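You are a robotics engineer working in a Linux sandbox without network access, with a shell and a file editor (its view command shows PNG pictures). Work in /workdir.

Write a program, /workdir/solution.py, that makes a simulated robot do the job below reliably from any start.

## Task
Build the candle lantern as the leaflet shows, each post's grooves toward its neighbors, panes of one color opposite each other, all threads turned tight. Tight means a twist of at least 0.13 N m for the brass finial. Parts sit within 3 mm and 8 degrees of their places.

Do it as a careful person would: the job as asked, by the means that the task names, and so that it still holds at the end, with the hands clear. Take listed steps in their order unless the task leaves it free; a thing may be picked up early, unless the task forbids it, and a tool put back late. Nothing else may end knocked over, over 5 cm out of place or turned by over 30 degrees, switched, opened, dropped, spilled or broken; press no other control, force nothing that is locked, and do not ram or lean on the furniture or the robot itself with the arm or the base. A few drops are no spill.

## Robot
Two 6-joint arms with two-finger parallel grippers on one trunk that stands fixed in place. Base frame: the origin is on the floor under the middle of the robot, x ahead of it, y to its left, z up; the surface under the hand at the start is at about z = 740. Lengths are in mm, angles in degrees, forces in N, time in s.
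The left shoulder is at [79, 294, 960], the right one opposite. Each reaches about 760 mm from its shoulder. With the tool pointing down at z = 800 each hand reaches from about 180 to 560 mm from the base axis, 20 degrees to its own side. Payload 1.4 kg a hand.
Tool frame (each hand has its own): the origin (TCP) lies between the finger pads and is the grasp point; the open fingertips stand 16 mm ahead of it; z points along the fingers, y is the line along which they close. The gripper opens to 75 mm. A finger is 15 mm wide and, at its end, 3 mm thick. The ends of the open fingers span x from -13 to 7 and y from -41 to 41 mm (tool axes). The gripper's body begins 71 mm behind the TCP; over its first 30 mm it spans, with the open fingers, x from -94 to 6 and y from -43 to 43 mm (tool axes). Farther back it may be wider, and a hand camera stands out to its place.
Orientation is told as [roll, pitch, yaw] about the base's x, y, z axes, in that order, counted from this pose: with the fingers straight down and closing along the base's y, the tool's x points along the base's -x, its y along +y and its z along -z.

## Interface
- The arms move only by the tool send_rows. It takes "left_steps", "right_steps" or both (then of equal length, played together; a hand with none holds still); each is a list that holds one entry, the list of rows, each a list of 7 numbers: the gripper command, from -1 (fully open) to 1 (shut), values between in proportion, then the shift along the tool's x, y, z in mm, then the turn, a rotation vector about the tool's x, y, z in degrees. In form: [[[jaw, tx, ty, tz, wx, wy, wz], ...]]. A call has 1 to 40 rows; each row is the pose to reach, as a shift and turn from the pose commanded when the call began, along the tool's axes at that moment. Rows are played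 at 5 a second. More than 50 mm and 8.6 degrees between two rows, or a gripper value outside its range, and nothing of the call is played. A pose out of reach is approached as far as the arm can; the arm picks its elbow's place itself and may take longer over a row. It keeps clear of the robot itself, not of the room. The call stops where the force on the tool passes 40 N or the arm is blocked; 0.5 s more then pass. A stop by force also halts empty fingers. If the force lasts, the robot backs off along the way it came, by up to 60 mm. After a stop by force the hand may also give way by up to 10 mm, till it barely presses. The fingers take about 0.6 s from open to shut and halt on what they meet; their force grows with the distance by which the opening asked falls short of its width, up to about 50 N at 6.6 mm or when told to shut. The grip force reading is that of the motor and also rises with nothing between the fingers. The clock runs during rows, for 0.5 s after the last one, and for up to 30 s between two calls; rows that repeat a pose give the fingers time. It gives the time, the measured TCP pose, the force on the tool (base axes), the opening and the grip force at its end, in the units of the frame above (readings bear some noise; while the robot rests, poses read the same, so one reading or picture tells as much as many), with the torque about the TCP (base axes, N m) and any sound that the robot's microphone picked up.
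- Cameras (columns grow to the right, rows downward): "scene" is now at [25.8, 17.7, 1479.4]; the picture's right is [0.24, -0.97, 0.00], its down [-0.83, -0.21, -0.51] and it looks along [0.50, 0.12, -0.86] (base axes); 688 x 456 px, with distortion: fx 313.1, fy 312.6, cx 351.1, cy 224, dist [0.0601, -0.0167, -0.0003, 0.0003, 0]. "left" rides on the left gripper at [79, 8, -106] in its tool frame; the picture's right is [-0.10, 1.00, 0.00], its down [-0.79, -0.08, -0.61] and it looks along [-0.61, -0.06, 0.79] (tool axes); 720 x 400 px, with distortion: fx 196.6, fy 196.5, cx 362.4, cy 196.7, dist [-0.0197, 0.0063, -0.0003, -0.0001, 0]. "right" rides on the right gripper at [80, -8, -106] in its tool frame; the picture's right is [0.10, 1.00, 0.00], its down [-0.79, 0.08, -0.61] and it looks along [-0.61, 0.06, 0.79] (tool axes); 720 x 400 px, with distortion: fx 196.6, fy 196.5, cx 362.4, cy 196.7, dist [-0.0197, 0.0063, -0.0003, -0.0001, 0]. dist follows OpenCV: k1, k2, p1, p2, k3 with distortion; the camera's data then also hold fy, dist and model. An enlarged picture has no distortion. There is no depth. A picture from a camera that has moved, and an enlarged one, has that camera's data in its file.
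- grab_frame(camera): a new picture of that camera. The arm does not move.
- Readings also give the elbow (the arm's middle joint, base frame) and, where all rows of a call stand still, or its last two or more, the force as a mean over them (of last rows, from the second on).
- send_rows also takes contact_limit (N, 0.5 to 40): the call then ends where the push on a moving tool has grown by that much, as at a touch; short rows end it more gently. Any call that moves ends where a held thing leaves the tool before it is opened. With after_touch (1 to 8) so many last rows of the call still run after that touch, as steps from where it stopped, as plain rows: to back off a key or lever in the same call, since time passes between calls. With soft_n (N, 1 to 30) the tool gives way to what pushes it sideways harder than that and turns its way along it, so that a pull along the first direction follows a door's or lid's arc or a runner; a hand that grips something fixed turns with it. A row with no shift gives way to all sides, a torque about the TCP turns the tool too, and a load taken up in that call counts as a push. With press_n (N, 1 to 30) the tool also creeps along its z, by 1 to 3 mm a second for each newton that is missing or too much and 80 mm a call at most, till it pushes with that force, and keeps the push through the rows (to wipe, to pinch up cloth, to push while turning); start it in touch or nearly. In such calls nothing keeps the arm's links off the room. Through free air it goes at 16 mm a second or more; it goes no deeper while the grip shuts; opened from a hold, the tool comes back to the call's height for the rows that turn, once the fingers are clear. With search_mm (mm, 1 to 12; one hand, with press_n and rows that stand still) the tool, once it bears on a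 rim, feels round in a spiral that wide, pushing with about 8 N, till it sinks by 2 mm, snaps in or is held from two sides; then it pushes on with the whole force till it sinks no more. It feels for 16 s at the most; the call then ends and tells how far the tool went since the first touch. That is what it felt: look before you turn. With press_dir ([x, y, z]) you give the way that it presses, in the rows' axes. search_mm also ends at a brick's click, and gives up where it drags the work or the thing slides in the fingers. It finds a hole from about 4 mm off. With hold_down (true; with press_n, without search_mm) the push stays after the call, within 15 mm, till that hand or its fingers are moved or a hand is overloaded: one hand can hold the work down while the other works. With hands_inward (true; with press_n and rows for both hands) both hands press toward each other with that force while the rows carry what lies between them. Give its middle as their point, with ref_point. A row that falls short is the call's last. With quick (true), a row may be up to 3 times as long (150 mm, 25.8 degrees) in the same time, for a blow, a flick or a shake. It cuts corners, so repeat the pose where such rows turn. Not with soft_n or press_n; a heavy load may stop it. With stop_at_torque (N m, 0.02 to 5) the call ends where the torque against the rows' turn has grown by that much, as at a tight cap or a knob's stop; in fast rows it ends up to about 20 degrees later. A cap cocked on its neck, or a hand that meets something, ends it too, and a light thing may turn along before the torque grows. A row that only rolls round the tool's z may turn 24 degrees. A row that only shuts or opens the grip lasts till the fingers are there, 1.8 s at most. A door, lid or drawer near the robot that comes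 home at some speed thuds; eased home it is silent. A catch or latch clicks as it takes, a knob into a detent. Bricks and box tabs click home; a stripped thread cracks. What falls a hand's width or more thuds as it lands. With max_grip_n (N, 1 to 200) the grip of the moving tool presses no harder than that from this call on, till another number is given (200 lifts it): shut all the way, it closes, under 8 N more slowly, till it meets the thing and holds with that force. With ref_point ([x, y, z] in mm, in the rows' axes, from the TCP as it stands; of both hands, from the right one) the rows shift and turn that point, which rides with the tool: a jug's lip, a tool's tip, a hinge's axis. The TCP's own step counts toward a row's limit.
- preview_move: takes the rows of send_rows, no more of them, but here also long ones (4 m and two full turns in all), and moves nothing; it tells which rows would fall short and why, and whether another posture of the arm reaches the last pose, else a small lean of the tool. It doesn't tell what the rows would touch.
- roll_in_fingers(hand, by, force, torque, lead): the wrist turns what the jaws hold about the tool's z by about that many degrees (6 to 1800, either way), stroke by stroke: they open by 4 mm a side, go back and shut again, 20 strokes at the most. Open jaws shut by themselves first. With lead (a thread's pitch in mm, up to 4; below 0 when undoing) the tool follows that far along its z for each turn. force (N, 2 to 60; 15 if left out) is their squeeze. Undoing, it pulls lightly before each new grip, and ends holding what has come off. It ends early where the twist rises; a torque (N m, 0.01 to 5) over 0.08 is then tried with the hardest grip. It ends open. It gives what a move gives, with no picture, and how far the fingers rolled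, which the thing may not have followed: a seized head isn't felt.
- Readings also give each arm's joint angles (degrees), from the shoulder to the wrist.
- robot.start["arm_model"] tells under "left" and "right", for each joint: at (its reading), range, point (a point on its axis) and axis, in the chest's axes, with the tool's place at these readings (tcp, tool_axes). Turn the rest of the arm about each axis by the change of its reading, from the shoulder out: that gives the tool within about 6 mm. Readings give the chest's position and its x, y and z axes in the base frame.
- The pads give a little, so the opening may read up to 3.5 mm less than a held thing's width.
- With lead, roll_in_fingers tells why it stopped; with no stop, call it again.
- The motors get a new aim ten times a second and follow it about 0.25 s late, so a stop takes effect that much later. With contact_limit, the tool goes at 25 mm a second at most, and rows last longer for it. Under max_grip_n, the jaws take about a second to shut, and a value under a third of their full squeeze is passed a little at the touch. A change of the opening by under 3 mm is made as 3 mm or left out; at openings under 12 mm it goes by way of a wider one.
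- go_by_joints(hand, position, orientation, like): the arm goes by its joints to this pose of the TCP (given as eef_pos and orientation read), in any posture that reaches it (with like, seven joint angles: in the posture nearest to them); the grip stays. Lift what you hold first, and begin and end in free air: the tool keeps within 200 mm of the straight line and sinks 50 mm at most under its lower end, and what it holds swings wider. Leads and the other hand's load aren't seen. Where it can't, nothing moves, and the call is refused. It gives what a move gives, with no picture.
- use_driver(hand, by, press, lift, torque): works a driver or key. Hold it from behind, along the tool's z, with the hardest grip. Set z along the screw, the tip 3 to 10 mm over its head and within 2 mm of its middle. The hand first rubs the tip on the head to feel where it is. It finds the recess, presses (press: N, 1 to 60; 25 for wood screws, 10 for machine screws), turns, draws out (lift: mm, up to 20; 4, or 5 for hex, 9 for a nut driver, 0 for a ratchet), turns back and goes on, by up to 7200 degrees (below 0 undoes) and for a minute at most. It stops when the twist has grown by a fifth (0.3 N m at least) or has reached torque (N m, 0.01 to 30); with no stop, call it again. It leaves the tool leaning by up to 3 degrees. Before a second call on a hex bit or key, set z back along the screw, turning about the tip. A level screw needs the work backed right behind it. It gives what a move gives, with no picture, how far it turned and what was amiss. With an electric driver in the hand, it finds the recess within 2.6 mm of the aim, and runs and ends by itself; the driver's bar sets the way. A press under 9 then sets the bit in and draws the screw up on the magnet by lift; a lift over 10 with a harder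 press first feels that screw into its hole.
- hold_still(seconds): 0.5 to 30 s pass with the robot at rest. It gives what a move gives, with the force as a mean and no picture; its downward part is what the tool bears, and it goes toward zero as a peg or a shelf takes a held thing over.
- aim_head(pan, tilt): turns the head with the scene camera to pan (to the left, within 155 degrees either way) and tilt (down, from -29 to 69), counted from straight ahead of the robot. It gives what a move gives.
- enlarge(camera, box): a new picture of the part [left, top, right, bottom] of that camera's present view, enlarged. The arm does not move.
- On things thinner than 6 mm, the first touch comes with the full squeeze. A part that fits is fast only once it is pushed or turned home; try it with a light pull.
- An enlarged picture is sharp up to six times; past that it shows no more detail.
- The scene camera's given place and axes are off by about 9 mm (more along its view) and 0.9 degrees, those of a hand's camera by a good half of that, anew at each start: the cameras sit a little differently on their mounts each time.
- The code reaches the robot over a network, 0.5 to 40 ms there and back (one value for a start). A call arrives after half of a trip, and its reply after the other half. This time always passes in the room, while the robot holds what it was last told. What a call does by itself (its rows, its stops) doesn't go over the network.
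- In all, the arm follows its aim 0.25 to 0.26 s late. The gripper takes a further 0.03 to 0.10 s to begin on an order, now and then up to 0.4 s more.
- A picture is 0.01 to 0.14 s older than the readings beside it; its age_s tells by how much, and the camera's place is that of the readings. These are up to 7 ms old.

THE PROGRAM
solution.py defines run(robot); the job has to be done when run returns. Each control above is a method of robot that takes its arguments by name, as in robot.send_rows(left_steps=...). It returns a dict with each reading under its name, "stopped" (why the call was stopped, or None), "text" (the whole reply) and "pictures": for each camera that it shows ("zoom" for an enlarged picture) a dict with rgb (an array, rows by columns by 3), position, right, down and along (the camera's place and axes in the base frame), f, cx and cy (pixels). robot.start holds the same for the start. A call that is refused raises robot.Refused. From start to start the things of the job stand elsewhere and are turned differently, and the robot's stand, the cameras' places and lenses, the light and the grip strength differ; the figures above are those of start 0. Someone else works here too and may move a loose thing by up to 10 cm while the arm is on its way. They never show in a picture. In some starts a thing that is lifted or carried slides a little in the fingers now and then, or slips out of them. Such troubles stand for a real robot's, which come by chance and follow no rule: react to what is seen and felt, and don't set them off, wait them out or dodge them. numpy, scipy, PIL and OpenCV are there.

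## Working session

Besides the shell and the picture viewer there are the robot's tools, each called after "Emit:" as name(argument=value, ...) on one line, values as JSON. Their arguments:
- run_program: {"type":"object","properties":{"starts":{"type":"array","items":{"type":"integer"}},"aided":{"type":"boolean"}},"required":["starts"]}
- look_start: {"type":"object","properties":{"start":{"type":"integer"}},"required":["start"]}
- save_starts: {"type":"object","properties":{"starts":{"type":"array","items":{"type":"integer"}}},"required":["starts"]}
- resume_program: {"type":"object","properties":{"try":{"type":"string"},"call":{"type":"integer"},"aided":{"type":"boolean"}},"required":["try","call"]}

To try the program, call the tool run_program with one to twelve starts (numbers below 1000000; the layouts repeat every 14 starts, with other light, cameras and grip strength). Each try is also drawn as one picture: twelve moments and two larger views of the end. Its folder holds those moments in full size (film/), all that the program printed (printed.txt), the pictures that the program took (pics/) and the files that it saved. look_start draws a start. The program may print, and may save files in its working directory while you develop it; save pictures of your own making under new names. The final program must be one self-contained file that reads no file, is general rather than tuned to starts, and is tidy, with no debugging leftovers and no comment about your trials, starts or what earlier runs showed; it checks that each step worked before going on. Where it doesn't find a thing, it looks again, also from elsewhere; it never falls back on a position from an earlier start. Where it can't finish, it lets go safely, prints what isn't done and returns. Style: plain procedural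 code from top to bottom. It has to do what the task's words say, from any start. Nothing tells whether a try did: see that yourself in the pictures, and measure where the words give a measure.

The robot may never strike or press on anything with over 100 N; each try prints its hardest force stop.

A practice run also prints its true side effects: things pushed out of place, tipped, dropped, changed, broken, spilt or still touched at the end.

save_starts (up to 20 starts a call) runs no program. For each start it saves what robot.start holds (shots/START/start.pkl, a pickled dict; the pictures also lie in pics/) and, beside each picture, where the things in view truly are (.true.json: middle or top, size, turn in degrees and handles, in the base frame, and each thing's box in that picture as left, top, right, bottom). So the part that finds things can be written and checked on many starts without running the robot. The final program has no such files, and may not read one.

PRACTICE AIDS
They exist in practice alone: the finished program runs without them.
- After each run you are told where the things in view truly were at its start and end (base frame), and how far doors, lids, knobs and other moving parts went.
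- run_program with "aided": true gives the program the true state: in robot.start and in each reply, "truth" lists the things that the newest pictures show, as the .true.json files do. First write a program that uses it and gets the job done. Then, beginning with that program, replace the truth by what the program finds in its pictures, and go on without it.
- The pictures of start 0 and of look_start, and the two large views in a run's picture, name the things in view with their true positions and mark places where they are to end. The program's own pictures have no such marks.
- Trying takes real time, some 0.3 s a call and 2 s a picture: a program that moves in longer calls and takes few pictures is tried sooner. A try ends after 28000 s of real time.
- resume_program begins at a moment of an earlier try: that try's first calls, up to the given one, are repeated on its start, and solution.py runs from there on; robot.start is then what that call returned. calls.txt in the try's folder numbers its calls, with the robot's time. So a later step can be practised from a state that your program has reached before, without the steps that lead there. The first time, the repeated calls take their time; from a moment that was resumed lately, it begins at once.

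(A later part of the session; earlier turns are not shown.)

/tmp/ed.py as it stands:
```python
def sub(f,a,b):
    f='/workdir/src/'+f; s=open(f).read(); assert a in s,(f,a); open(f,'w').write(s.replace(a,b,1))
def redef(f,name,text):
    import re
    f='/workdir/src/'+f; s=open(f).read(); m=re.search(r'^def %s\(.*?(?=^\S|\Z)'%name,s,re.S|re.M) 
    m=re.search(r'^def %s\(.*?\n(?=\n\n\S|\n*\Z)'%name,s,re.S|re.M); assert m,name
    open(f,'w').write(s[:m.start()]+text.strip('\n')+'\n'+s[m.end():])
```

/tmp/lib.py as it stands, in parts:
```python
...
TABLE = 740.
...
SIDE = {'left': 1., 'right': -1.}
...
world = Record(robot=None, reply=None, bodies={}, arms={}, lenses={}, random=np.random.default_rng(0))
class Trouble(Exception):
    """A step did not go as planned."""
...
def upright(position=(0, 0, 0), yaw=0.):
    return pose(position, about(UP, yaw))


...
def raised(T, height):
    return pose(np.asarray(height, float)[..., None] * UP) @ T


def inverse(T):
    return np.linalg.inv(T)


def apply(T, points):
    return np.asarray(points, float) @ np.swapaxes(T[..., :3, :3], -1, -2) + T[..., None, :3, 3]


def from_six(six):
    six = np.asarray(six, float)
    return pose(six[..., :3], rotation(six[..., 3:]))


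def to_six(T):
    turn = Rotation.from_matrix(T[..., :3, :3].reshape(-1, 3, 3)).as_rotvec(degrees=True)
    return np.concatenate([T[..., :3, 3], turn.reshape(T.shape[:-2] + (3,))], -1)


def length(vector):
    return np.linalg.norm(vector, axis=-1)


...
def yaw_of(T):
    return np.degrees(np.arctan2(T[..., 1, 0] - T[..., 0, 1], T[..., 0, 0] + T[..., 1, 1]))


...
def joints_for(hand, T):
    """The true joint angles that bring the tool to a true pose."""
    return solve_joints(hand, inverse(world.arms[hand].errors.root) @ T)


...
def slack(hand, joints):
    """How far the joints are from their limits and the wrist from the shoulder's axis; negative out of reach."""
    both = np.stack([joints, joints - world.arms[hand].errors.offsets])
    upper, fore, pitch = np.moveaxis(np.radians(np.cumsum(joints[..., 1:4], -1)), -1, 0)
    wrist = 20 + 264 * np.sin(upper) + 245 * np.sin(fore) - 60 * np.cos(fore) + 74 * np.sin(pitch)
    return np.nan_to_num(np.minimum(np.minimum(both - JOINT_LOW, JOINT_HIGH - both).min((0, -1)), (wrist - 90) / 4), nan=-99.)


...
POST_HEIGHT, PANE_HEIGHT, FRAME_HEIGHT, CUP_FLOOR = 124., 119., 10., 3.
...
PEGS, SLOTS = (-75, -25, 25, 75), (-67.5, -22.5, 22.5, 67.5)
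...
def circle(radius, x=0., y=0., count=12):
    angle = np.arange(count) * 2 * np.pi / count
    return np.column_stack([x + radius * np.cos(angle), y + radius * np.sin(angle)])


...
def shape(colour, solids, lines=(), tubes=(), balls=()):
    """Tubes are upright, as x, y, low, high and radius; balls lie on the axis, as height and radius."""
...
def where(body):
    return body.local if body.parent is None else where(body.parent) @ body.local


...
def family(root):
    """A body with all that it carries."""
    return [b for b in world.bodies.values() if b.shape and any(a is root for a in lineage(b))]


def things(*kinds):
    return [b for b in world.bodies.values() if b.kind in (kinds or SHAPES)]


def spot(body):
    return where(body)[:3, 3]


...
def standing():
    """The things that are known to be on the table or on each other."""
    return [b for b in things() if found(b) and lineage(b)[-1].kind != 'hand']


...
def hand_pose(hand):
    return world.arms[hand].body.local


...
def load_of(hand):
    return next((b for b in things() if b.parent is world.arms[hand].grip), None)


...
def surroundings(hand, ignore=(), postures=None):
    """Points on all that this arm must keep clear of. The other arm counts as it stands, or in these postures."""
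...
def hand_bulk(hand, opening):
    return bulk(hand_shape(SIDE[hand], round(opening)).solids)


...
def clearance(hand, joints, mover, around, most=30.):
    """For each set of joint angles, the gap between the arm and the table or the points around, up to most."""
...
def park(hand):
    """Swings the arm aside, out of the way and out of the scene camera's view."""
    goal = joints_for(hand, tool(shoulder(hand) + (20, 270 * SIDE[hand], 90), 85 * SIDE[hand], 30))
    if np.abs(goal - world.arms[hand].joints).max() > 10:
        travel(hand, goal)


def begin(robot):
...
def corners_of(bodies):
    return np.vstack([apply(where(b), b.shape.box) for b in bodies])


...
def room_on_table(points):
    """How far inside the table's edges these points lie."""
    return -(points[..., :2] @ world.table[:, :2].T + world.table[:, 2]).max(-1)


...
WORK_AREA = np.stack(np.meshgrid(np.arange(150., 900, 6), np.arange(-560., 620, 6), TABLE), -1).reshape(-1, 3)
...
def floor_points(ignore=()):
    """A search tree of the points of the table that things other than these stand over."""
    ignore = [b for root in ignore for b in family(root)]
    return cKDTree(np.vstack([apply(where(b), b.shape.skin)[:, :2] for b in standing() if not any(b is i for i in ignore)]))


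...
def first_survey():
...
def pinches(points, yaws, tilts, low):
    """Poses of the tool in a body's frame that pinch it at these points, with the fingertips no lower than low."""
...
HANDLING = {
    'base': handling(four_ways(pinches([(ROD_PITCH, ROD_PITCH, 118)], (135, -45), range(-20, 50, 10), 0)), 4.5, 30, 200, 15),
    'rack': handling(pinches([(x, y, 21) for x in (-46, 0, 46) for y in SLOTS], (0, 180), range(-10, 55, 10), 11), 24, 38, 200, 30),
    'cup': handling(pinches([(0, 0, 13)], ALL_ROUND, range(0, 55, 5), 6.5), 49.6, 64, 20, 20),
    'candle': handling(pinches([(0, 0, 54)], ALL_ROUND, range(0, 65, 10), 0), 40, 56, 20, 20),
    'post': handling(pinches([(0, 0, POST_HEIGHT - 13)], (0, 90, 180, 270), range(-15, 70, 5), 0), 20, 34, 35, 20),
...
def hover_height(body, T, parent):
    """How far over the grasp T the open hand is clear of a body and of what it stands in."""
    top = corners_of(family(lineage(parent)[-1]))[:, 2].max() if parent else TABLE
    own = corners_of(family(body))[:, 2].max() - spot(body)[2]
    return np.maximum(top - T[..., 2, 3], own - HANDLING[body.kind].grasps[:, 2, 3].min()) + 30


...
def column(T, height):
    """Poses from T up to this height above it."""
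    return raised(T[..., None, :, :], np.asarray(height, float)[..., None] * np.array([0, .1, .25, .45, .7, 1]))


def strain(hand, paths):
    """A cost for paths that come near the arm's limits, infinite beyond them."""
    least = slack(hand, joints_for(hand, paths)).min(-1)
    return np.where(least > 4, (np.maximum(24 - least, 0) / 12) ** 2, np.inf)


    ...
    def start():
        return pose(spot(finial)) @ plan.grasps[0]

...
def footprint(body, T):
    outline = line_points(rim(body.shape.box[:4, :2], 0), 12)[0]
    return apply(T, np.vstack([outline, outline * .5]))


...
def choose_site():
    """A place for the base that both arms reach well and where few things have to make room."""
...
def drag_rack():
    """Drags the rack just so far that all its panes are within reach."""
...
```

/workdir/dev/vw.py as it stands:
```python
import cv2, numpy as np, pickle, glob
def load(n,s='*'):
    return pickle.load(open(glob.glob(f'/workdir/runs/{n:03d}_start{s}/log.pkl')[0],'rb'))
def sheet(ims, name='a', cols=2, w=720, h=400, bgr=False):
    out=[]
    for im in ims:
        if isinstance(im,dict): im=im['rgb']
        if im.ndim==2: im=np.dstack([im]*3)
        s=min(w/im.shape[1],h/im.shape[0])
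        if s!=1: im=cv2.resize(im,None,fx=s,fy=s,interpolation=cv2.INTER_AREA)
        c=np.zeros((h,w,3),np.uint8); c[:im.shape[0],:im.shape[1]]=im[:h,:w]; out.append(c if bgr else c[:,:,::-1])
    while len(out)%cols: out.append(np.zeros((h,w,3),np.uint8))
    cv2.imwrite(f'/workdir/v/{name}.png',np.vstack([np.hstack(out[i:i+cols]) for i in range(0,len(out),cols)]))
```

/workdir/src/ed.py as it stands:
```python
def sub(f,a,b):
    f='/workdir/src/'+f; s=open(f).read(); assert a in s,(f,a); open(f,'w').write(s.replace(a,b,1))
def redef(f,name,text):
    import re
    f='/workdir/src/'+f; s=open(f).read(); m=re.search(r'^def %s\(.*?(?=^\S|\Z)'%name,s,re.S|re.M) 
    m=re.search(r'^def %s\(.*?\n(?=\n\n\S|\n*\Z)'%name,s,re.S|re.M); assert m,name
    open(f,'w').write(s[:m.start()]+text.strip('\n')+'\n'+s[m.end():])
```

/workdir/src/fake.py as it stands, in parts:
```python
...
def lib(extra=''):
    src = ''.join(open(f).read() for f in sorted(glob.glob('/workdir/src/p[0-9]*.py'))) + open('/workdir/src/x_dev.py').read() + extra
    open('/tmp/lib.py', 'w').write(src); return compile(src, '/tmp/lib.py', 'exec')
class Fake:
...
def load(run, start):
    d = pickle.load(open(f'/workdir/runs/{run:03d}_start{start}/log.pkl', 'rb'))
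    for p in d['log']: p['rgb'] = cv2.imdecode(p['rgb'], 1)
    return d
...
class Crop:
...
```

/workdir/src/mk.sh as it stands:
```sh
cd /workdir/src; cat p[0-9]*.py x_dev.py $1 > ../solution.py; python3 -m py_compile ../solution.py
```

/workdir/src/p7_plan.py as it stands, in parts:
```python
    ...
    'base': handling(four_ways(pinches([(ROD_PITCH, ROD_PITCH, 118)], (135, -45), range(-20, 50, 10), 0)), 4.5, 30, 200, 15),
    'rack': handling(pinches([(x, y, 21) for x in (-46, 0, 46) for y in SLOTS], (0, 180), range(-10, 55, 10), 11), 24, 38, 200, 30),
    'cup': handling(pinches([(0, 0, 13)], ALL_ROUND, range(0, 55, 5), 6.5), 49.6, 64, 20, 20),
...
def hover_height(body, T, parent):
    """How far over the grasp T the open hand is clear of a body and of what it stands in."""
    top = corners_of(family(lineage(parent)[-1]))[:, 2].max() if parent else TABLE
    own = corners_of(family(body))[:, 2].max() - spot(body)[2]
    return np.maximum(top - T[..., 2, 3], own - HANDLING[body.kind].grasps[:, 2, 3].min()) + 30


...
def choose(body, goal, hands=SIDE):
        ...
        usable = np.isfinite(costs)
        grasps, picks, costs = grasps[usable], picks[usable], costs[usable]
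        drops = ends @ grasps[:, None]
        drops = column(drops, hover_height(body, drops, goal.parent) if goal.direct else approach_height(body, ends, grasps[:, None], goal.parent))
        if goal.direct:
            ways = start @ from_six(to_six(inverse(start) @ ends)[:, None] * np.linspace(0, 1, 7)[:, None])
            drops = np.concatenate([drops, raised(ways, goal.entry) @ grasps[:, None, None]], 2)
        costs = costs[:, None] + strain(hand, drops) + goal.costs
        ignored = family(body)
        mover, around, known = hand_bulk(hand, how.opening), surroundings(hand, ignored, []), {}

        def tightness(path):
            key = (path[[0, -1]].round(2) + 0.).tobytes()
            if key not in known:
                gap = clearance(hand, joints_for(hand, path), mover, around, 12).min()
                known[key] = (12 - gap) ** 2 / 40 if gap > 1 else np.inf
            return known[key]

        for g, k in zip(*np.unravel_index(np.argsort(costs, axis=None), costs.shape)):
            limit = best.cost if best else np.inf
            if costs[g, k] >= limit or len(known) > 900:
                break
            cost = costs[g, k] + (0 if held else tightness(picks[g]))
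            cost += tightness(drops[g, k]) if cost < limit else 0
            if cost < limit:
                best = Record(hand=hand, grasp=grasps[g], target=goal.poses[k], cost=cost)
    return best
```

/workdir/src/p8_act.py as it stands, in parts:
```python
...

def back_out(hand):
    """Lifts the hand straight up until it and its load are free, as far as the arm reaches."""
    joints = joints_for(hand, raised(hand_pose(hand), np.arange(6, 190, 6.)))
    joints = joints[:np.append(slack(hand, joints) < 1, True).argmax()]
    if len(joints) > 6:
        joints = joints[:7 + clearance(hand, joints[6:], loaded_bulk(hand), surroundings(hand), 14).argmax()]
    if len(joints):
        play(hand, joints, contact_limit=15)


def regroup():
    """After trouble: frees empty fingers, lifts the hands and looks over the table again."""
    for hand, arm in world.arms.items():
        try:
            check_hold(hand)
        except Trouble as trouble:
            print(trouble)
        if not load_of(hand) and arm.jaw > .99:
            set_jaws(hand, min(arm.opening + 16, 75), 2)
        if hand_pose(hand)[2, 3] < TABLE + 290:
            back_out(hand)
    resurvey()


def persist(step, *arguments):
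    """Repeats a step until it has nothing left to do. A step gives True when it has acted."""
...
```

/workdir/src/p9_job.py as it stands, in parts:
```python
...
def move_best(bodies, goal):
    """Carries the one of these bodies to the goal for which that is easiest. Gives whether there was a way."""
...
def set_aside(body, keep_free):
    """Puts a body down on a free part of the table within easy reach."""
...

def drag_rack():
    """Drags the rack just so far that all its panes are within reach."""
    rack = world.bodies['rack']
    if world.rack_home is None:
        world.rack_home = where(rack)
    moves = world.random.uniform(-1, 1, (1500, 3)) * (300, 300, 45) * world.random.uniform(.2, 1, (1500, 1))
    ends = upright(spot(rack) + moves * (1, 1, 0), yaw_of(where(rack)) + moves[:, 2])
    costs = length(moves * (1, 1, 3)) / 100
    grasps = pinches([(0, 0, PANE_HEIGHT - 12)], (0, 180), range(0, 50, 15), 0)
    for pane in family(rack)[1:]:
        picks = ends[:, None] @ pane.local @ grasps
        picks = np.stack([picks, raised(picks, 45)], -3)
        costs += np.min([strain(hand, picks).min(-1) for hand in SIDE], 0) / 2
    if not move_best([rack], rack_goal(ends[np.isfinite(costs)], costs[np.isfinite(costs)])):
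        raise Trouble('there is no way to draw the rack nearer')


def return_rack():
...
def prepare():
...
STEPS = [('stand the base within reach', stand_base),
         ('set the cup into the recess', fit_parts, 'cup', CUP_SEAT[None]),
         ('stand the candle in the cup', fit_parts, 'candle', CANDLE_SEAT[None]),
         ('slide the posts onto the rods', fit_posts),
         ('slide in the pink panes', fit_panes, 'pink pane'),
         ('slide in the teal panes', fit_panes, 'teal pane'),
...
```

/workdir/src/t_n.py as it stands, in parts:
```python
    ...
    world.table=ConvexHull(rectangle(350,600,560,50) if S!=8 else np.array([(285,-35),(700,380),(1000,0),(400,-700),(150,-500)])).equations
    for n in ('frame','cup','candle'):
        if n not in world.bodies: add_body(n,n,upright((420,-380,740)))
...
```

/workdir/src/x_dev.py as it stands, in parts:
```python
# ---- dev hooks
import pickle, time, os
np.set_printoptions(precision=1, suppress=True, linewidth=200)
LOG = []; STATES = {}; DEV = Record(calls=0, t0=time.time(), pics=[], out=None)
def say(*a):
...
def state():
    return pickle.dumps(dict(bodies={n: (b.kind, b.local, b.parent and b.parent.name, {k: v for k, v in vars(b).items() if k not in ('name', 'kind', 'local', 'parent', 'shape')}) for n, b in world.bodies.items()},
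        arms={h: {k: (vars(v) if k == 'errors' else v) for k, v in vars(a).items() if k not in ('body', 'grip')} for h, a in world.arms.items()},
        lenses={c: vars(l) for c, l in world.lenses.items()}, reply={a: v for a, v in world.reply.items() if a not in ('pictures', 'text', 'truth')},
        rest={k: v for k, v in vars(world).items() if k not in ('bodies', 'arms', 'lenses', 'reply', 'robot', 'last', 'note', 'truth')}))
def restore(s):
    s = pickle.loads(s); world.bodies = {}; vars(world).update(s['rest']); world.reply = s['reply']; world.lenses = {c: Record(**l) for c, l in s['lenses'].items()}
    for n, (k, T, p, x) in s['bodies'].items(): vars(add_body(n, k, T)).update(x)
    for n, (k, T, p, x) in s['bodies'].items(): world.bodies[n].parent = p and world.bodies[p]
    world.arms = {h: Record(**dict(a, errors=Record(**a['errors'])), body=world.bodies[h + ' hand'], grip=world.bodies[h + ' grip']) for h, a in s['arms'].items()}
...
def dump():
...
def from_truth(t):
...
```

```bash
cd /workdir/src; tail -n 1 /tmp/n1.txt | sed 's/([0-9]* [0-9.]*)//g' | cut -c1-400; python3 - <<'E'
import json
for t in json.load(open('/workdir/shots/8/pics/000_scene.true.json'))['things']: print(t['name'], t.get('centre'), t.get('yaw'))
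E
ls /workdir/runs | grep -E "start(8|22|36|50|64)$"; ls /workdir/shots/8/pics
```

```text
L5 [300. -30.] 39s sim 629 278MB  fr:r10/4^ ba:l20/0^ cu:l25/2 ca:l30/0 po:r25/0 po:r25/0 po:r35/0 po:l40/4 po:r20/0* pi:l25/0 pi:l30/1 te:l30/0 te:l40/1 fr:r10/1 fi:l15/2 fi:r15/2 fi:r0/2 fi:r40/2 l210 r210 r210 l210
lantern base [452.0, -3.0, 820.0] 28.0
grooved post [484.0, -216.0, 814.0] -135.0
grooved post [449.0, -251.0, 814.0] -135.0
grooved post [414.0, -286.0, 814.0] -135.0
grooved post [378.0, -322.0, 814.0] -135.0
candle cup [527.0, 169.0, 749.0] -65.0
pillar candle [589.0, 97.0, 774.0] -176.0
pink pane [676.0, 180.0, 808.0] -137.0
teal pane [737.0, 114.0, 808.0] -137.0
pink pane [710.0, 143.0, 808.0] -137.0
teal pane [771.0, 77.0, 808.0] -137.0
top frame [630.0, -103.0, 745.0] -137.0
brass finial [549.0, -263.0, 752.0] -54.0
brass finial [309.0, -297.0, 752.0] 71.0
brass finial [354.0, -241.0, 752.0] -80.0
brass finial [367.0, -88.0, 752.0] 34.0
007_start8
012_start22
014_start36
025_start64
000_left.json
000_left.png
000_left.true.json
000_right.json
000_right.png
000_right.true.json
000_scene.json
000_scene.png
000_scene.true.json
```

View /workdir/shots/8/pics/000_scene.png

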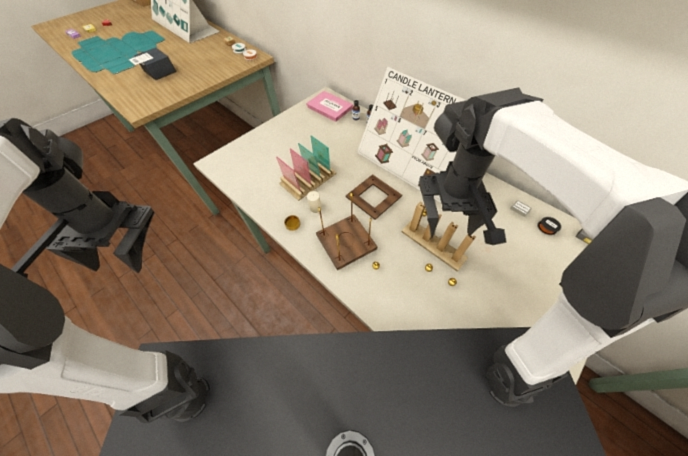

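```bash
cd /workdir/src; cat > t_t.py <<'E'
from fake import *
exec(lib()); command=_command
R=Fake(8,globals()); begin(R); from_truth(R.start['truth'])
world.table=ConvexHull(np.array([(285,-35),(700,380),(1000,0),(400,-700),(150,-500)])).equations
rack=world.bodies['rack']; print(to_six(rack.local))
for tilt in range(0,95,10):
    o=[]
    for y in SLOTS:
      for x in (-46,46):
        g=pinches([(x,y,21)],(0,180),[tilt],11); T=where(rack)@g
        o.append(max(slack(h,joints_for(h,T)).max() for h in SIDE))
    print('rack',tilt,np.array(o))
for tilt in range(0,95,10):
    o=[]
    for p in family(rack)[1:]:
        g=pinches([(x,0,107) for x in (-34,-18,0,18,34)],(0,180),[tilt],0); T=where(p)@g
        o.append(max(np.minimum(slack(h,joints_for(h,T)),slack(h,joints_for(h,raised(T,40)))).max() for h in SIDE))
    print('pane',tilt,np.array(o))
print([to_six(p.local)[:2] for p in family(rack)[1:]])
E
python3 t_t.py; cat /tmp/n1.txt | tail -n 1 | cut -c1-50; ps aux | grep t_n | head -3
```

```text
[ 723.5  128.5  740.    -0.    -0.  -137. ]
rack 0 [-99. -99. -99. -99. -99. -99. -99. -99.]
rack 10 [-99. -99. -99. -99. -99. -99. -99. -99.]
rack 20 [-99. -99. -99. -99. -99. -99. -99. -99.]
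rack 30 [-99. -99. -99. -99. -99. -99. -99. -99.]
rack 40 [-99. -99. -99. -99. -99. -99. -99. -99.]
rack 50 [-99.   18.8 -99.  -99.  -99.  -99.  -99.  -99. ]
rack 60 [-99.   31.8 -99.  -99.  -99.  -99.  -99.  -99. ]
rack 70 [ 20.6  25.7 -99.    3.3 -99.  -99.  -99.  -99. ]
rack 80 [ 26.3  25.4 -99.   19.  -99.    4.2 -99.  -99. ]
rack 90 [ 23.5  24.5 -99.   18.7 -99.    3.4 -99.  -99. ]
pane 0 [-99. -99. -99. -99.]
pane 10 [-99. -99. -99. -99.]
pane 20 [-99. -99. -99. -99.]
pane 30 [-99. -99. -99. -99.]
pane 40 [-99. -99. -99. -99.]
pane 50 [-99. -99. -99. -99.]
pane 60 [ 26.1 -99.  -99.  -99. ]
pane 70 [ 31. -99. -99. -99.]
pane 80 [ 26.6   8.7  18.1 -99. ]
pane 90 [ 32.2  18.4  25.6 -99. ]
[array([  0. , -67.5]), array([ 0. , 22.5]), array([  0. , -22.5]), array([ 0. , 67.5])]
L6 [330.   0.] 25s sim 614 278MB  fr:r10/4^ ba:l20
agent     3543  0.0  0.0   4320  2684 ?        S    15:59   0:00 grep t_n
```

```bash
cd /workdir/src; cat > t_t.py <<'E'
from fake import *
exec(lib()); command=_command
R=Fake(8,globals()); begin(R); from_truth(R.start['truth'])
for h in SIDE: park(h)
world.table=ConvexHull(np.array([(285,-35),(700,380),(1000,0),(400,-700),(150,-500)])).equations
rack=world.bodies['rack']; B=world.bodies; B['base'].local=upright((420,-60,740))
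for b in things('cup','candle'): b.local=upright((420,-60,760))
world.bodies.pop(family(rack)[1].name); world.rack_home=None
_rg=rack_goal
def rack_goal(e,c):
    g=_rg(e,c); print(len(e),len(g.poses)); print(np.column_stack([to_six(g.poses)[:8][:,[0,1,5]],g.costs[:8]])); world.g=g; return g
carry=lambda b,g,p: print('plan',to_six(p.target),to_six(p.grasp),p.cost)
try: drag_rack()
except Trouble as t: print(t)
how=HANDLING['rack']; T=where(rack)@how.grasps; hov=hover_height(rack,T,None); s=strain('left',column(T,hov)); ok=np.isfinite(s); print(ok.sum(),to_six(how.grasps[ok]),hov[ok])
for g,hv in zip(how.grasps[ok],hov[ok]):
    print(clearance('left',joints_for('left',column(where(rack)@g,hv)),hand_bulk('left',38),surroundings('left',family(rack),[]),12))
    print(slack('left',joints_for('left',column(world.g.poses@g,hv))).min(-1))
E
python3 t_t.py
```

```text
170 0
[]
there is no way to draw the rack nearer
0 [] []
```

```bash
cd /workdir/src; cat > t_u.py <<'E'
from fake import *
exec(lib())
command=_command; park=lambda h:None
d=load(14,36); R=Crop(d,globals()); begin(R); first_survey(); pickle.dump(state(),open('/tmp/s36.pkl','wb'))
E
python3 t_u.py; cat > plan_view.py <<'E'
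def plan_view(extra=(), name='q', s=.9):
    im=np.full((int(850*s),int(1300*s),3),255,np.uint8); P=lambda p:np.column_stack([(650-p[:,1])*s,(1000-p[:,0])*s]).astype(np.int32)
    for u in P(WORK_AREA[room_on_table(WORK_AREA)>0]): cv2.circle(im,tuple(map(int,u)),3,(230,230,210),-1)
    for b in standing():
        for so in b.shape.solids: cv2.polylines(im,[cv2.convexHull(P(apply(where(b),so)))],True,(0,0,0))
    for pts,c in extra: cv2.polylines(im,[cv2.convexHull(P(pts))],True,c)
    cv2.imwrite(f'/workdir/v/{name}.png',im)
E
cat > t_t.py <<'E'
from fake import *
exec(lib(open('plan_view.py').read())); command=_command
R=Fake(8,globals()); begin(R); restore(pickle.load(open('/tmp/s36.pkl','rb')))
rack=world.bodies['rack']; B=world.bodies; site=choose_site(); print(site,to_six(rack.local)); B['base'].local=upright(site)
for b in things('cup','candle'): b.local=upright(site)
panes=sorted(family(rack)[1:],key=lambda p:spot(p)[0]); print([spot(p) for p in panes]); world.bodies.pop(panes[0].name); panes=panes[1:]
how=HANDLING['rack']; G=pinches([(x, y, 21) for x in (-46, 0, 46) for y in SLOTS], (0, 180), range(-10, 60, 5), 11)
s=slack('left',joints_for('left',raised((where(rack)@G)[:,None],np.arange(0,150,20.)))); ok=s[:,0]>3; print(s[ok]); G=G[ok]; print(to_six(G))
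moves = world.random.uniform(-1, 1, (6000, 3)) * (300, 300, 60) * world.random.uniform(.1, 1, (6000, 1))
ends = upright(spot(rack) + moves * (1, 1, 0), yaw_of(where(rack)) + moves[:, 2])
ways = where(rack) @ from_six(to_six(inverse(where(rack)) @ ends)[:, None] * np.linspace(.2, 1, 5)[:, None])
points = footprint(rack, ways); gaps = floor_points([rack]).query(points[..., :2], distance_upper_bound=50)[0].min(-1)
free = (gaps > np.linspace(4, 14, 5)).all(-1) & (room_on_table(points).min((1, 2)) > 5)
reach=np.isfinite(strain('left',ways[:,None]@G[:,None])).any(-1)
for top in (45,60):
    grasps = pinches([(x, 0, PANE_HEIGHT - 12) for x in (-18,18)], (0, 180), range(0, top+1, 15), 0); n=0
    for pane in panes:
        picks = ends[:, None] @ pane.local @ grasps; picks = np.stack([picks, raised(picks, 45)], -3)
        n=n+np.isfinite(np.min([strain(hand, picks).min(-1) for hand in SIDE], 0))
    print(top,free.sum(),reach.sum(),[((n==k)&free&reach).sum() for k in range(4)])
    good=np.flatnonzero((n==3)&free&reach); good=good[np.argsort(length(moves[good]))][:6]; print(moves[good])
plan_view([(apply(ends[i],rack.shape.box),(0,0,255)) for i in good])
E
python3 t_t.py
```

```text
[390. -20. 740.] [ 733.   137.8  740.     0.    -0.  -136.9]
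[array([687. , 187.2, 748. ]), array([717.9, 154.6, 748. ]), array([748.6, 121.7, 748. ]), array([779.6,  89. , 748. ])]
[[ 14.3  13.1  10.7   6.4 -99.  -99.  -99.  -99. ]
 [ 23.   22.6  21.5  19.5  16.6  12.1   4.4 -99. ]]
[[  51.4  -67.5   25.5 -163.1    0.    76.1]
 [  51.3  -67.5   24.7 -159.7    0.    83.1]]
45 2965 2872 [np.int64(1574), np.int64(71), np.int64(136), np.int64(95)]
[[-58.5 -12.3 -51. ]
 [-74.8  18.1 -42.2]
 [-47.8  68.8 -36.6]
 [-87.3  16.4 -39.8]
 [-32.1  83.5 -42.4]
 [-47.9  78.5 -39.7]]
60 2965 2872 [np.int64(1167), np.int64(157), np.int64(303), np.int64(249)]
[[ -6.    7.4 -41.7]
 [  1.8 -13.9 -45.7]
 [-22.7  34.2 -31.7]
 [ 18.7   0.3 -50.2]
 [ 13.5 -14.6 -51.1]
 [-30.6   8.8 -45.3]]
```

View /workdir/v/q.png

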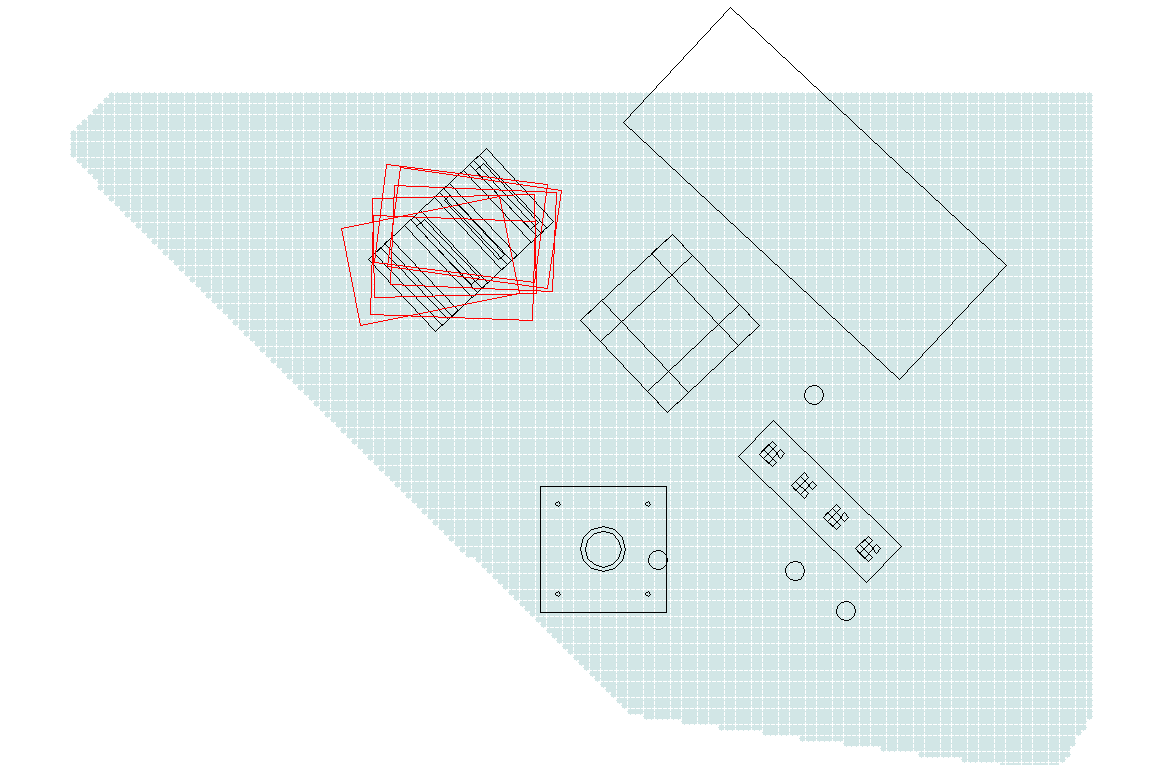

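```bash
cd /workdir/src; python3 - <<'E'
from ed import *
sub('p7_plan.py', "for y in SLOTS], (0, 180), range(-10, 55, 10), 11)", "for y in SLOTS], (0, 180), (*range(-10, 55, 10), 55), 11)")
sub('p7_plan.py', "own = corners_of(family(body))[:, 2].max() - spot(body)[2]", "own = body.shape.box[:, 2].max()")
sub('p7_plan.py', '''        ignored = family(body)
        mover, around, known = hand_bulk(hand, how.opening), surroundings(hand, ignored, []), {}

        def tightness(path):
''', '''        mover, known = hand_bulk(hand, how.opening), {}
        before, after = surroundings(hand, [body], []), surroundings(hand, family(body), [])

        def tightness(path, around):
''')
sub('p7_plan.py', "tightness(picks[g])", "tightness(picks[g], before)")
sub('p7_plan.py', "tightness(drops[g, k])", "tightness(drops[g, k], after)")
redef('p9_job.py', 'drag_rack', '''
def drag_rack():
    """Drags the rack just so far that its panes are within reach."""
    rack = world.bodies['rack']
    if world.rack_home is None:
        world.rack_home = where(rack)
    moves = world.random.uniform(-1, 1, (3000, 3)) * (300, 300, 65) * world.random.uniform(.15, 1, (3000, 1))
    ends = upright(spot(rack) + moves * (1, 1, 0), yaw_of(where(rack)) + moves[:, 2])
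    costs, tilts = length(moves * (1, 1, 2)) / 100, np.array([0, 15, 30, 40, 50])
    grasps = pinches([(0, 0, PANE_HEIGHT - 12)], (0, 180), tilts, 0)
    for pane in family(rack)[1:]:
        picks = ends[:, None] @ pane.local @ grasps
        picks = np.stack([picks, raised(picks, 45)], -3)
        costs += np.min([(strain(hand, picks) + np.repeat(tilts, 2) / 100).min(-1) for hand in SIDE], 0) / 2
    if not move_best([rack], rack_goal(ends[np.isfinite(costs)], costs[np.isfinite(costs)])):
        raise Trouble('there is no way to draw the rack nearer')
''')
sub('t_n.py', "    for n in ('frame','cup','candle'):", "    if S==8: world.table=pickle.loads(pickle.load(open('/tmp/s36.pkl','rb')))['rest']['table']\n    for n in ('frame','cup','candle'):")
E
export OMP_NUM_THREADS=1 OPENBLAS_NUM_THREADS=1; (timeout 560 python3 t_n.py 1 3 4 > /tmp/n1.txt 2>&1 &) ; timeout 560 python3 t_n.py 8 9 10 > /tmp/n2.txt 2>&1; sleep 15; sed 's/([0-9]* [0-9.]*)//g' /tmp/n1.txt /tmp/n2.txt | cut -c1-400
```

```text
L1 [310.   0.] 23s sim 620 277MB  fr:r10/4^ ba:l20/0^ cu:l25/2 ca:l30/0 po:r25/0 po:r30/0 po:l35/0 po:l40/4 po:r20/0* pi:l25/0 pi:l30/2 te:l30/1 ra:l30/1* te:l40/1 ra:l30/0* fr:r10/1 fi:r15/1 fi:l15/2 fi:l10/2 l210 r210 r210
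L3 [330.  10.] 36s sim 658 277MB  fr:r10/3^ fi:l15/3^ ba:l20/0^ cu:l25/2 ca:r30/0 po:r25/0 po:l35/0 po:r50/1 po:r35/3 po:r20/0* pi:l25/0 pi:l35/3 ra:l30/1* te:l25/0 te:l45/1 ra:l30/0* fr:r10/1 fi:l15/2 fi:r15/2 fi:r35/2 fi:r35/2 r210 l210 r210 l210
L4 [300.   0.] 28s sim 631 277MB  fr:r10/4^ ba:l20/0^ cu:l25/2 ca:l30/0 po:r25/0 po:r25/0 po:l35/0 po:r30/3 po:l20/0* pi:l25/0 pi:l35/1 te:l35/1 ra:l30/1* te:l50/1 fr:r10/1 fi:l15/1 fi:r15/2 fi:l25/2 fi:r15/2 l210 r210 r210 l210
L8 [390. -20.] 33s sim 638 257MB  fi:l15/3^ ba:l20/0^ cu:l25/2 ca:l30/0 po:r30/0 po:r35/0 po:r40/0 po:r30/3 po:r20/0* pi:l60/4 ra:l50/5* pi:l40/1 te:l40/1 te:l55/2 ra:l50/1* fr:r30/2 fi:l15/1 fi:r15/2 fi:r15/2 fi:r20/2 r150 l210 l135 r210
L9 [330.   0.] 24s sim 631 270MB  fr:r10/4^ ba:l20/0^ cu:l25/2 ca:l30/0 po:l50/1 po:r50/1 po:r50/2 po:l60/4 po:r20/0* pi:l25/0 pi:l35/1 te:l30/0 ra:l30/0* te:l40/1 fr:r10/1 fi:r15/1 fi:r15/1 fi:r15/2 fi:r25/2 r210 r210 l210 l210
L10 [330.   0.] 21s sim 638 270MB  fr:r10/3^ ba:l20/0^ cu:l30/2 ca:l30/0 po:l45/1 po:r45/1 po:r50/1 po:l55/4 po:r20/0* pi:l25/0 pi:l35/1 te:l25/0 ra:l30/1* te:l40/1 fr:r10/1 fi:r15/1 fi:r15/1 fi:l20/2 fi:r25/2 r210 l210 l210 r210
```

```bash
cd /workdir/src; python3 - <<'E'
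from ed import *
redef('p9_job.py', 'run', '''
def clear_hands():
    """Puts down what the hands still hold and swings them aside."""
    for hand in SIDE:
        for action in (back_out, put_down, park):
            try:
                action(hand)
            except Trouble as trouble:
                print('The %s hand:' % hand, trouble)


def put_down(hand):
    if load_of(hand):
        set_aside(load_of(hand), spot(world.bodies['base']))


def run(robot):
    begin(robot)
    undone = [text for text, *_ in STEPS]
    try:
        prepare()
        for _, step, *arguments in STEPS:
            persist(step, *arguments)
            undone.pop(0)
    except Trouble as trouble:
        print('Giving up: %s. Not done: %s.' % (trouble, '; '.join(undone)))
    clear_hands()
''')
sub('p8_act.py', '''        if hand_pose(hand)[2, 3] < TABLE + 290:
            back_out(hand)
''', '''        back_out(hand)
''')
sub('p8_act.py', '''    joints = joints_for(hand, raised(hand_pose(hand), np.arange(6, 190, 6.)))
''', '''    if hand_pose(hand)[2, 3] > TABLE + 290:
        return
    joints = joints_for(hand, raised(hand_pose(hand), np.arange(6, 190, 6.)))
''')
sub('x_dev.py', "import pickle, time, os\n", "import pickle, time, os\ncv2.setNumThreads(1)\n")
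E
sh mk.sh
```

```text
(no output)
```

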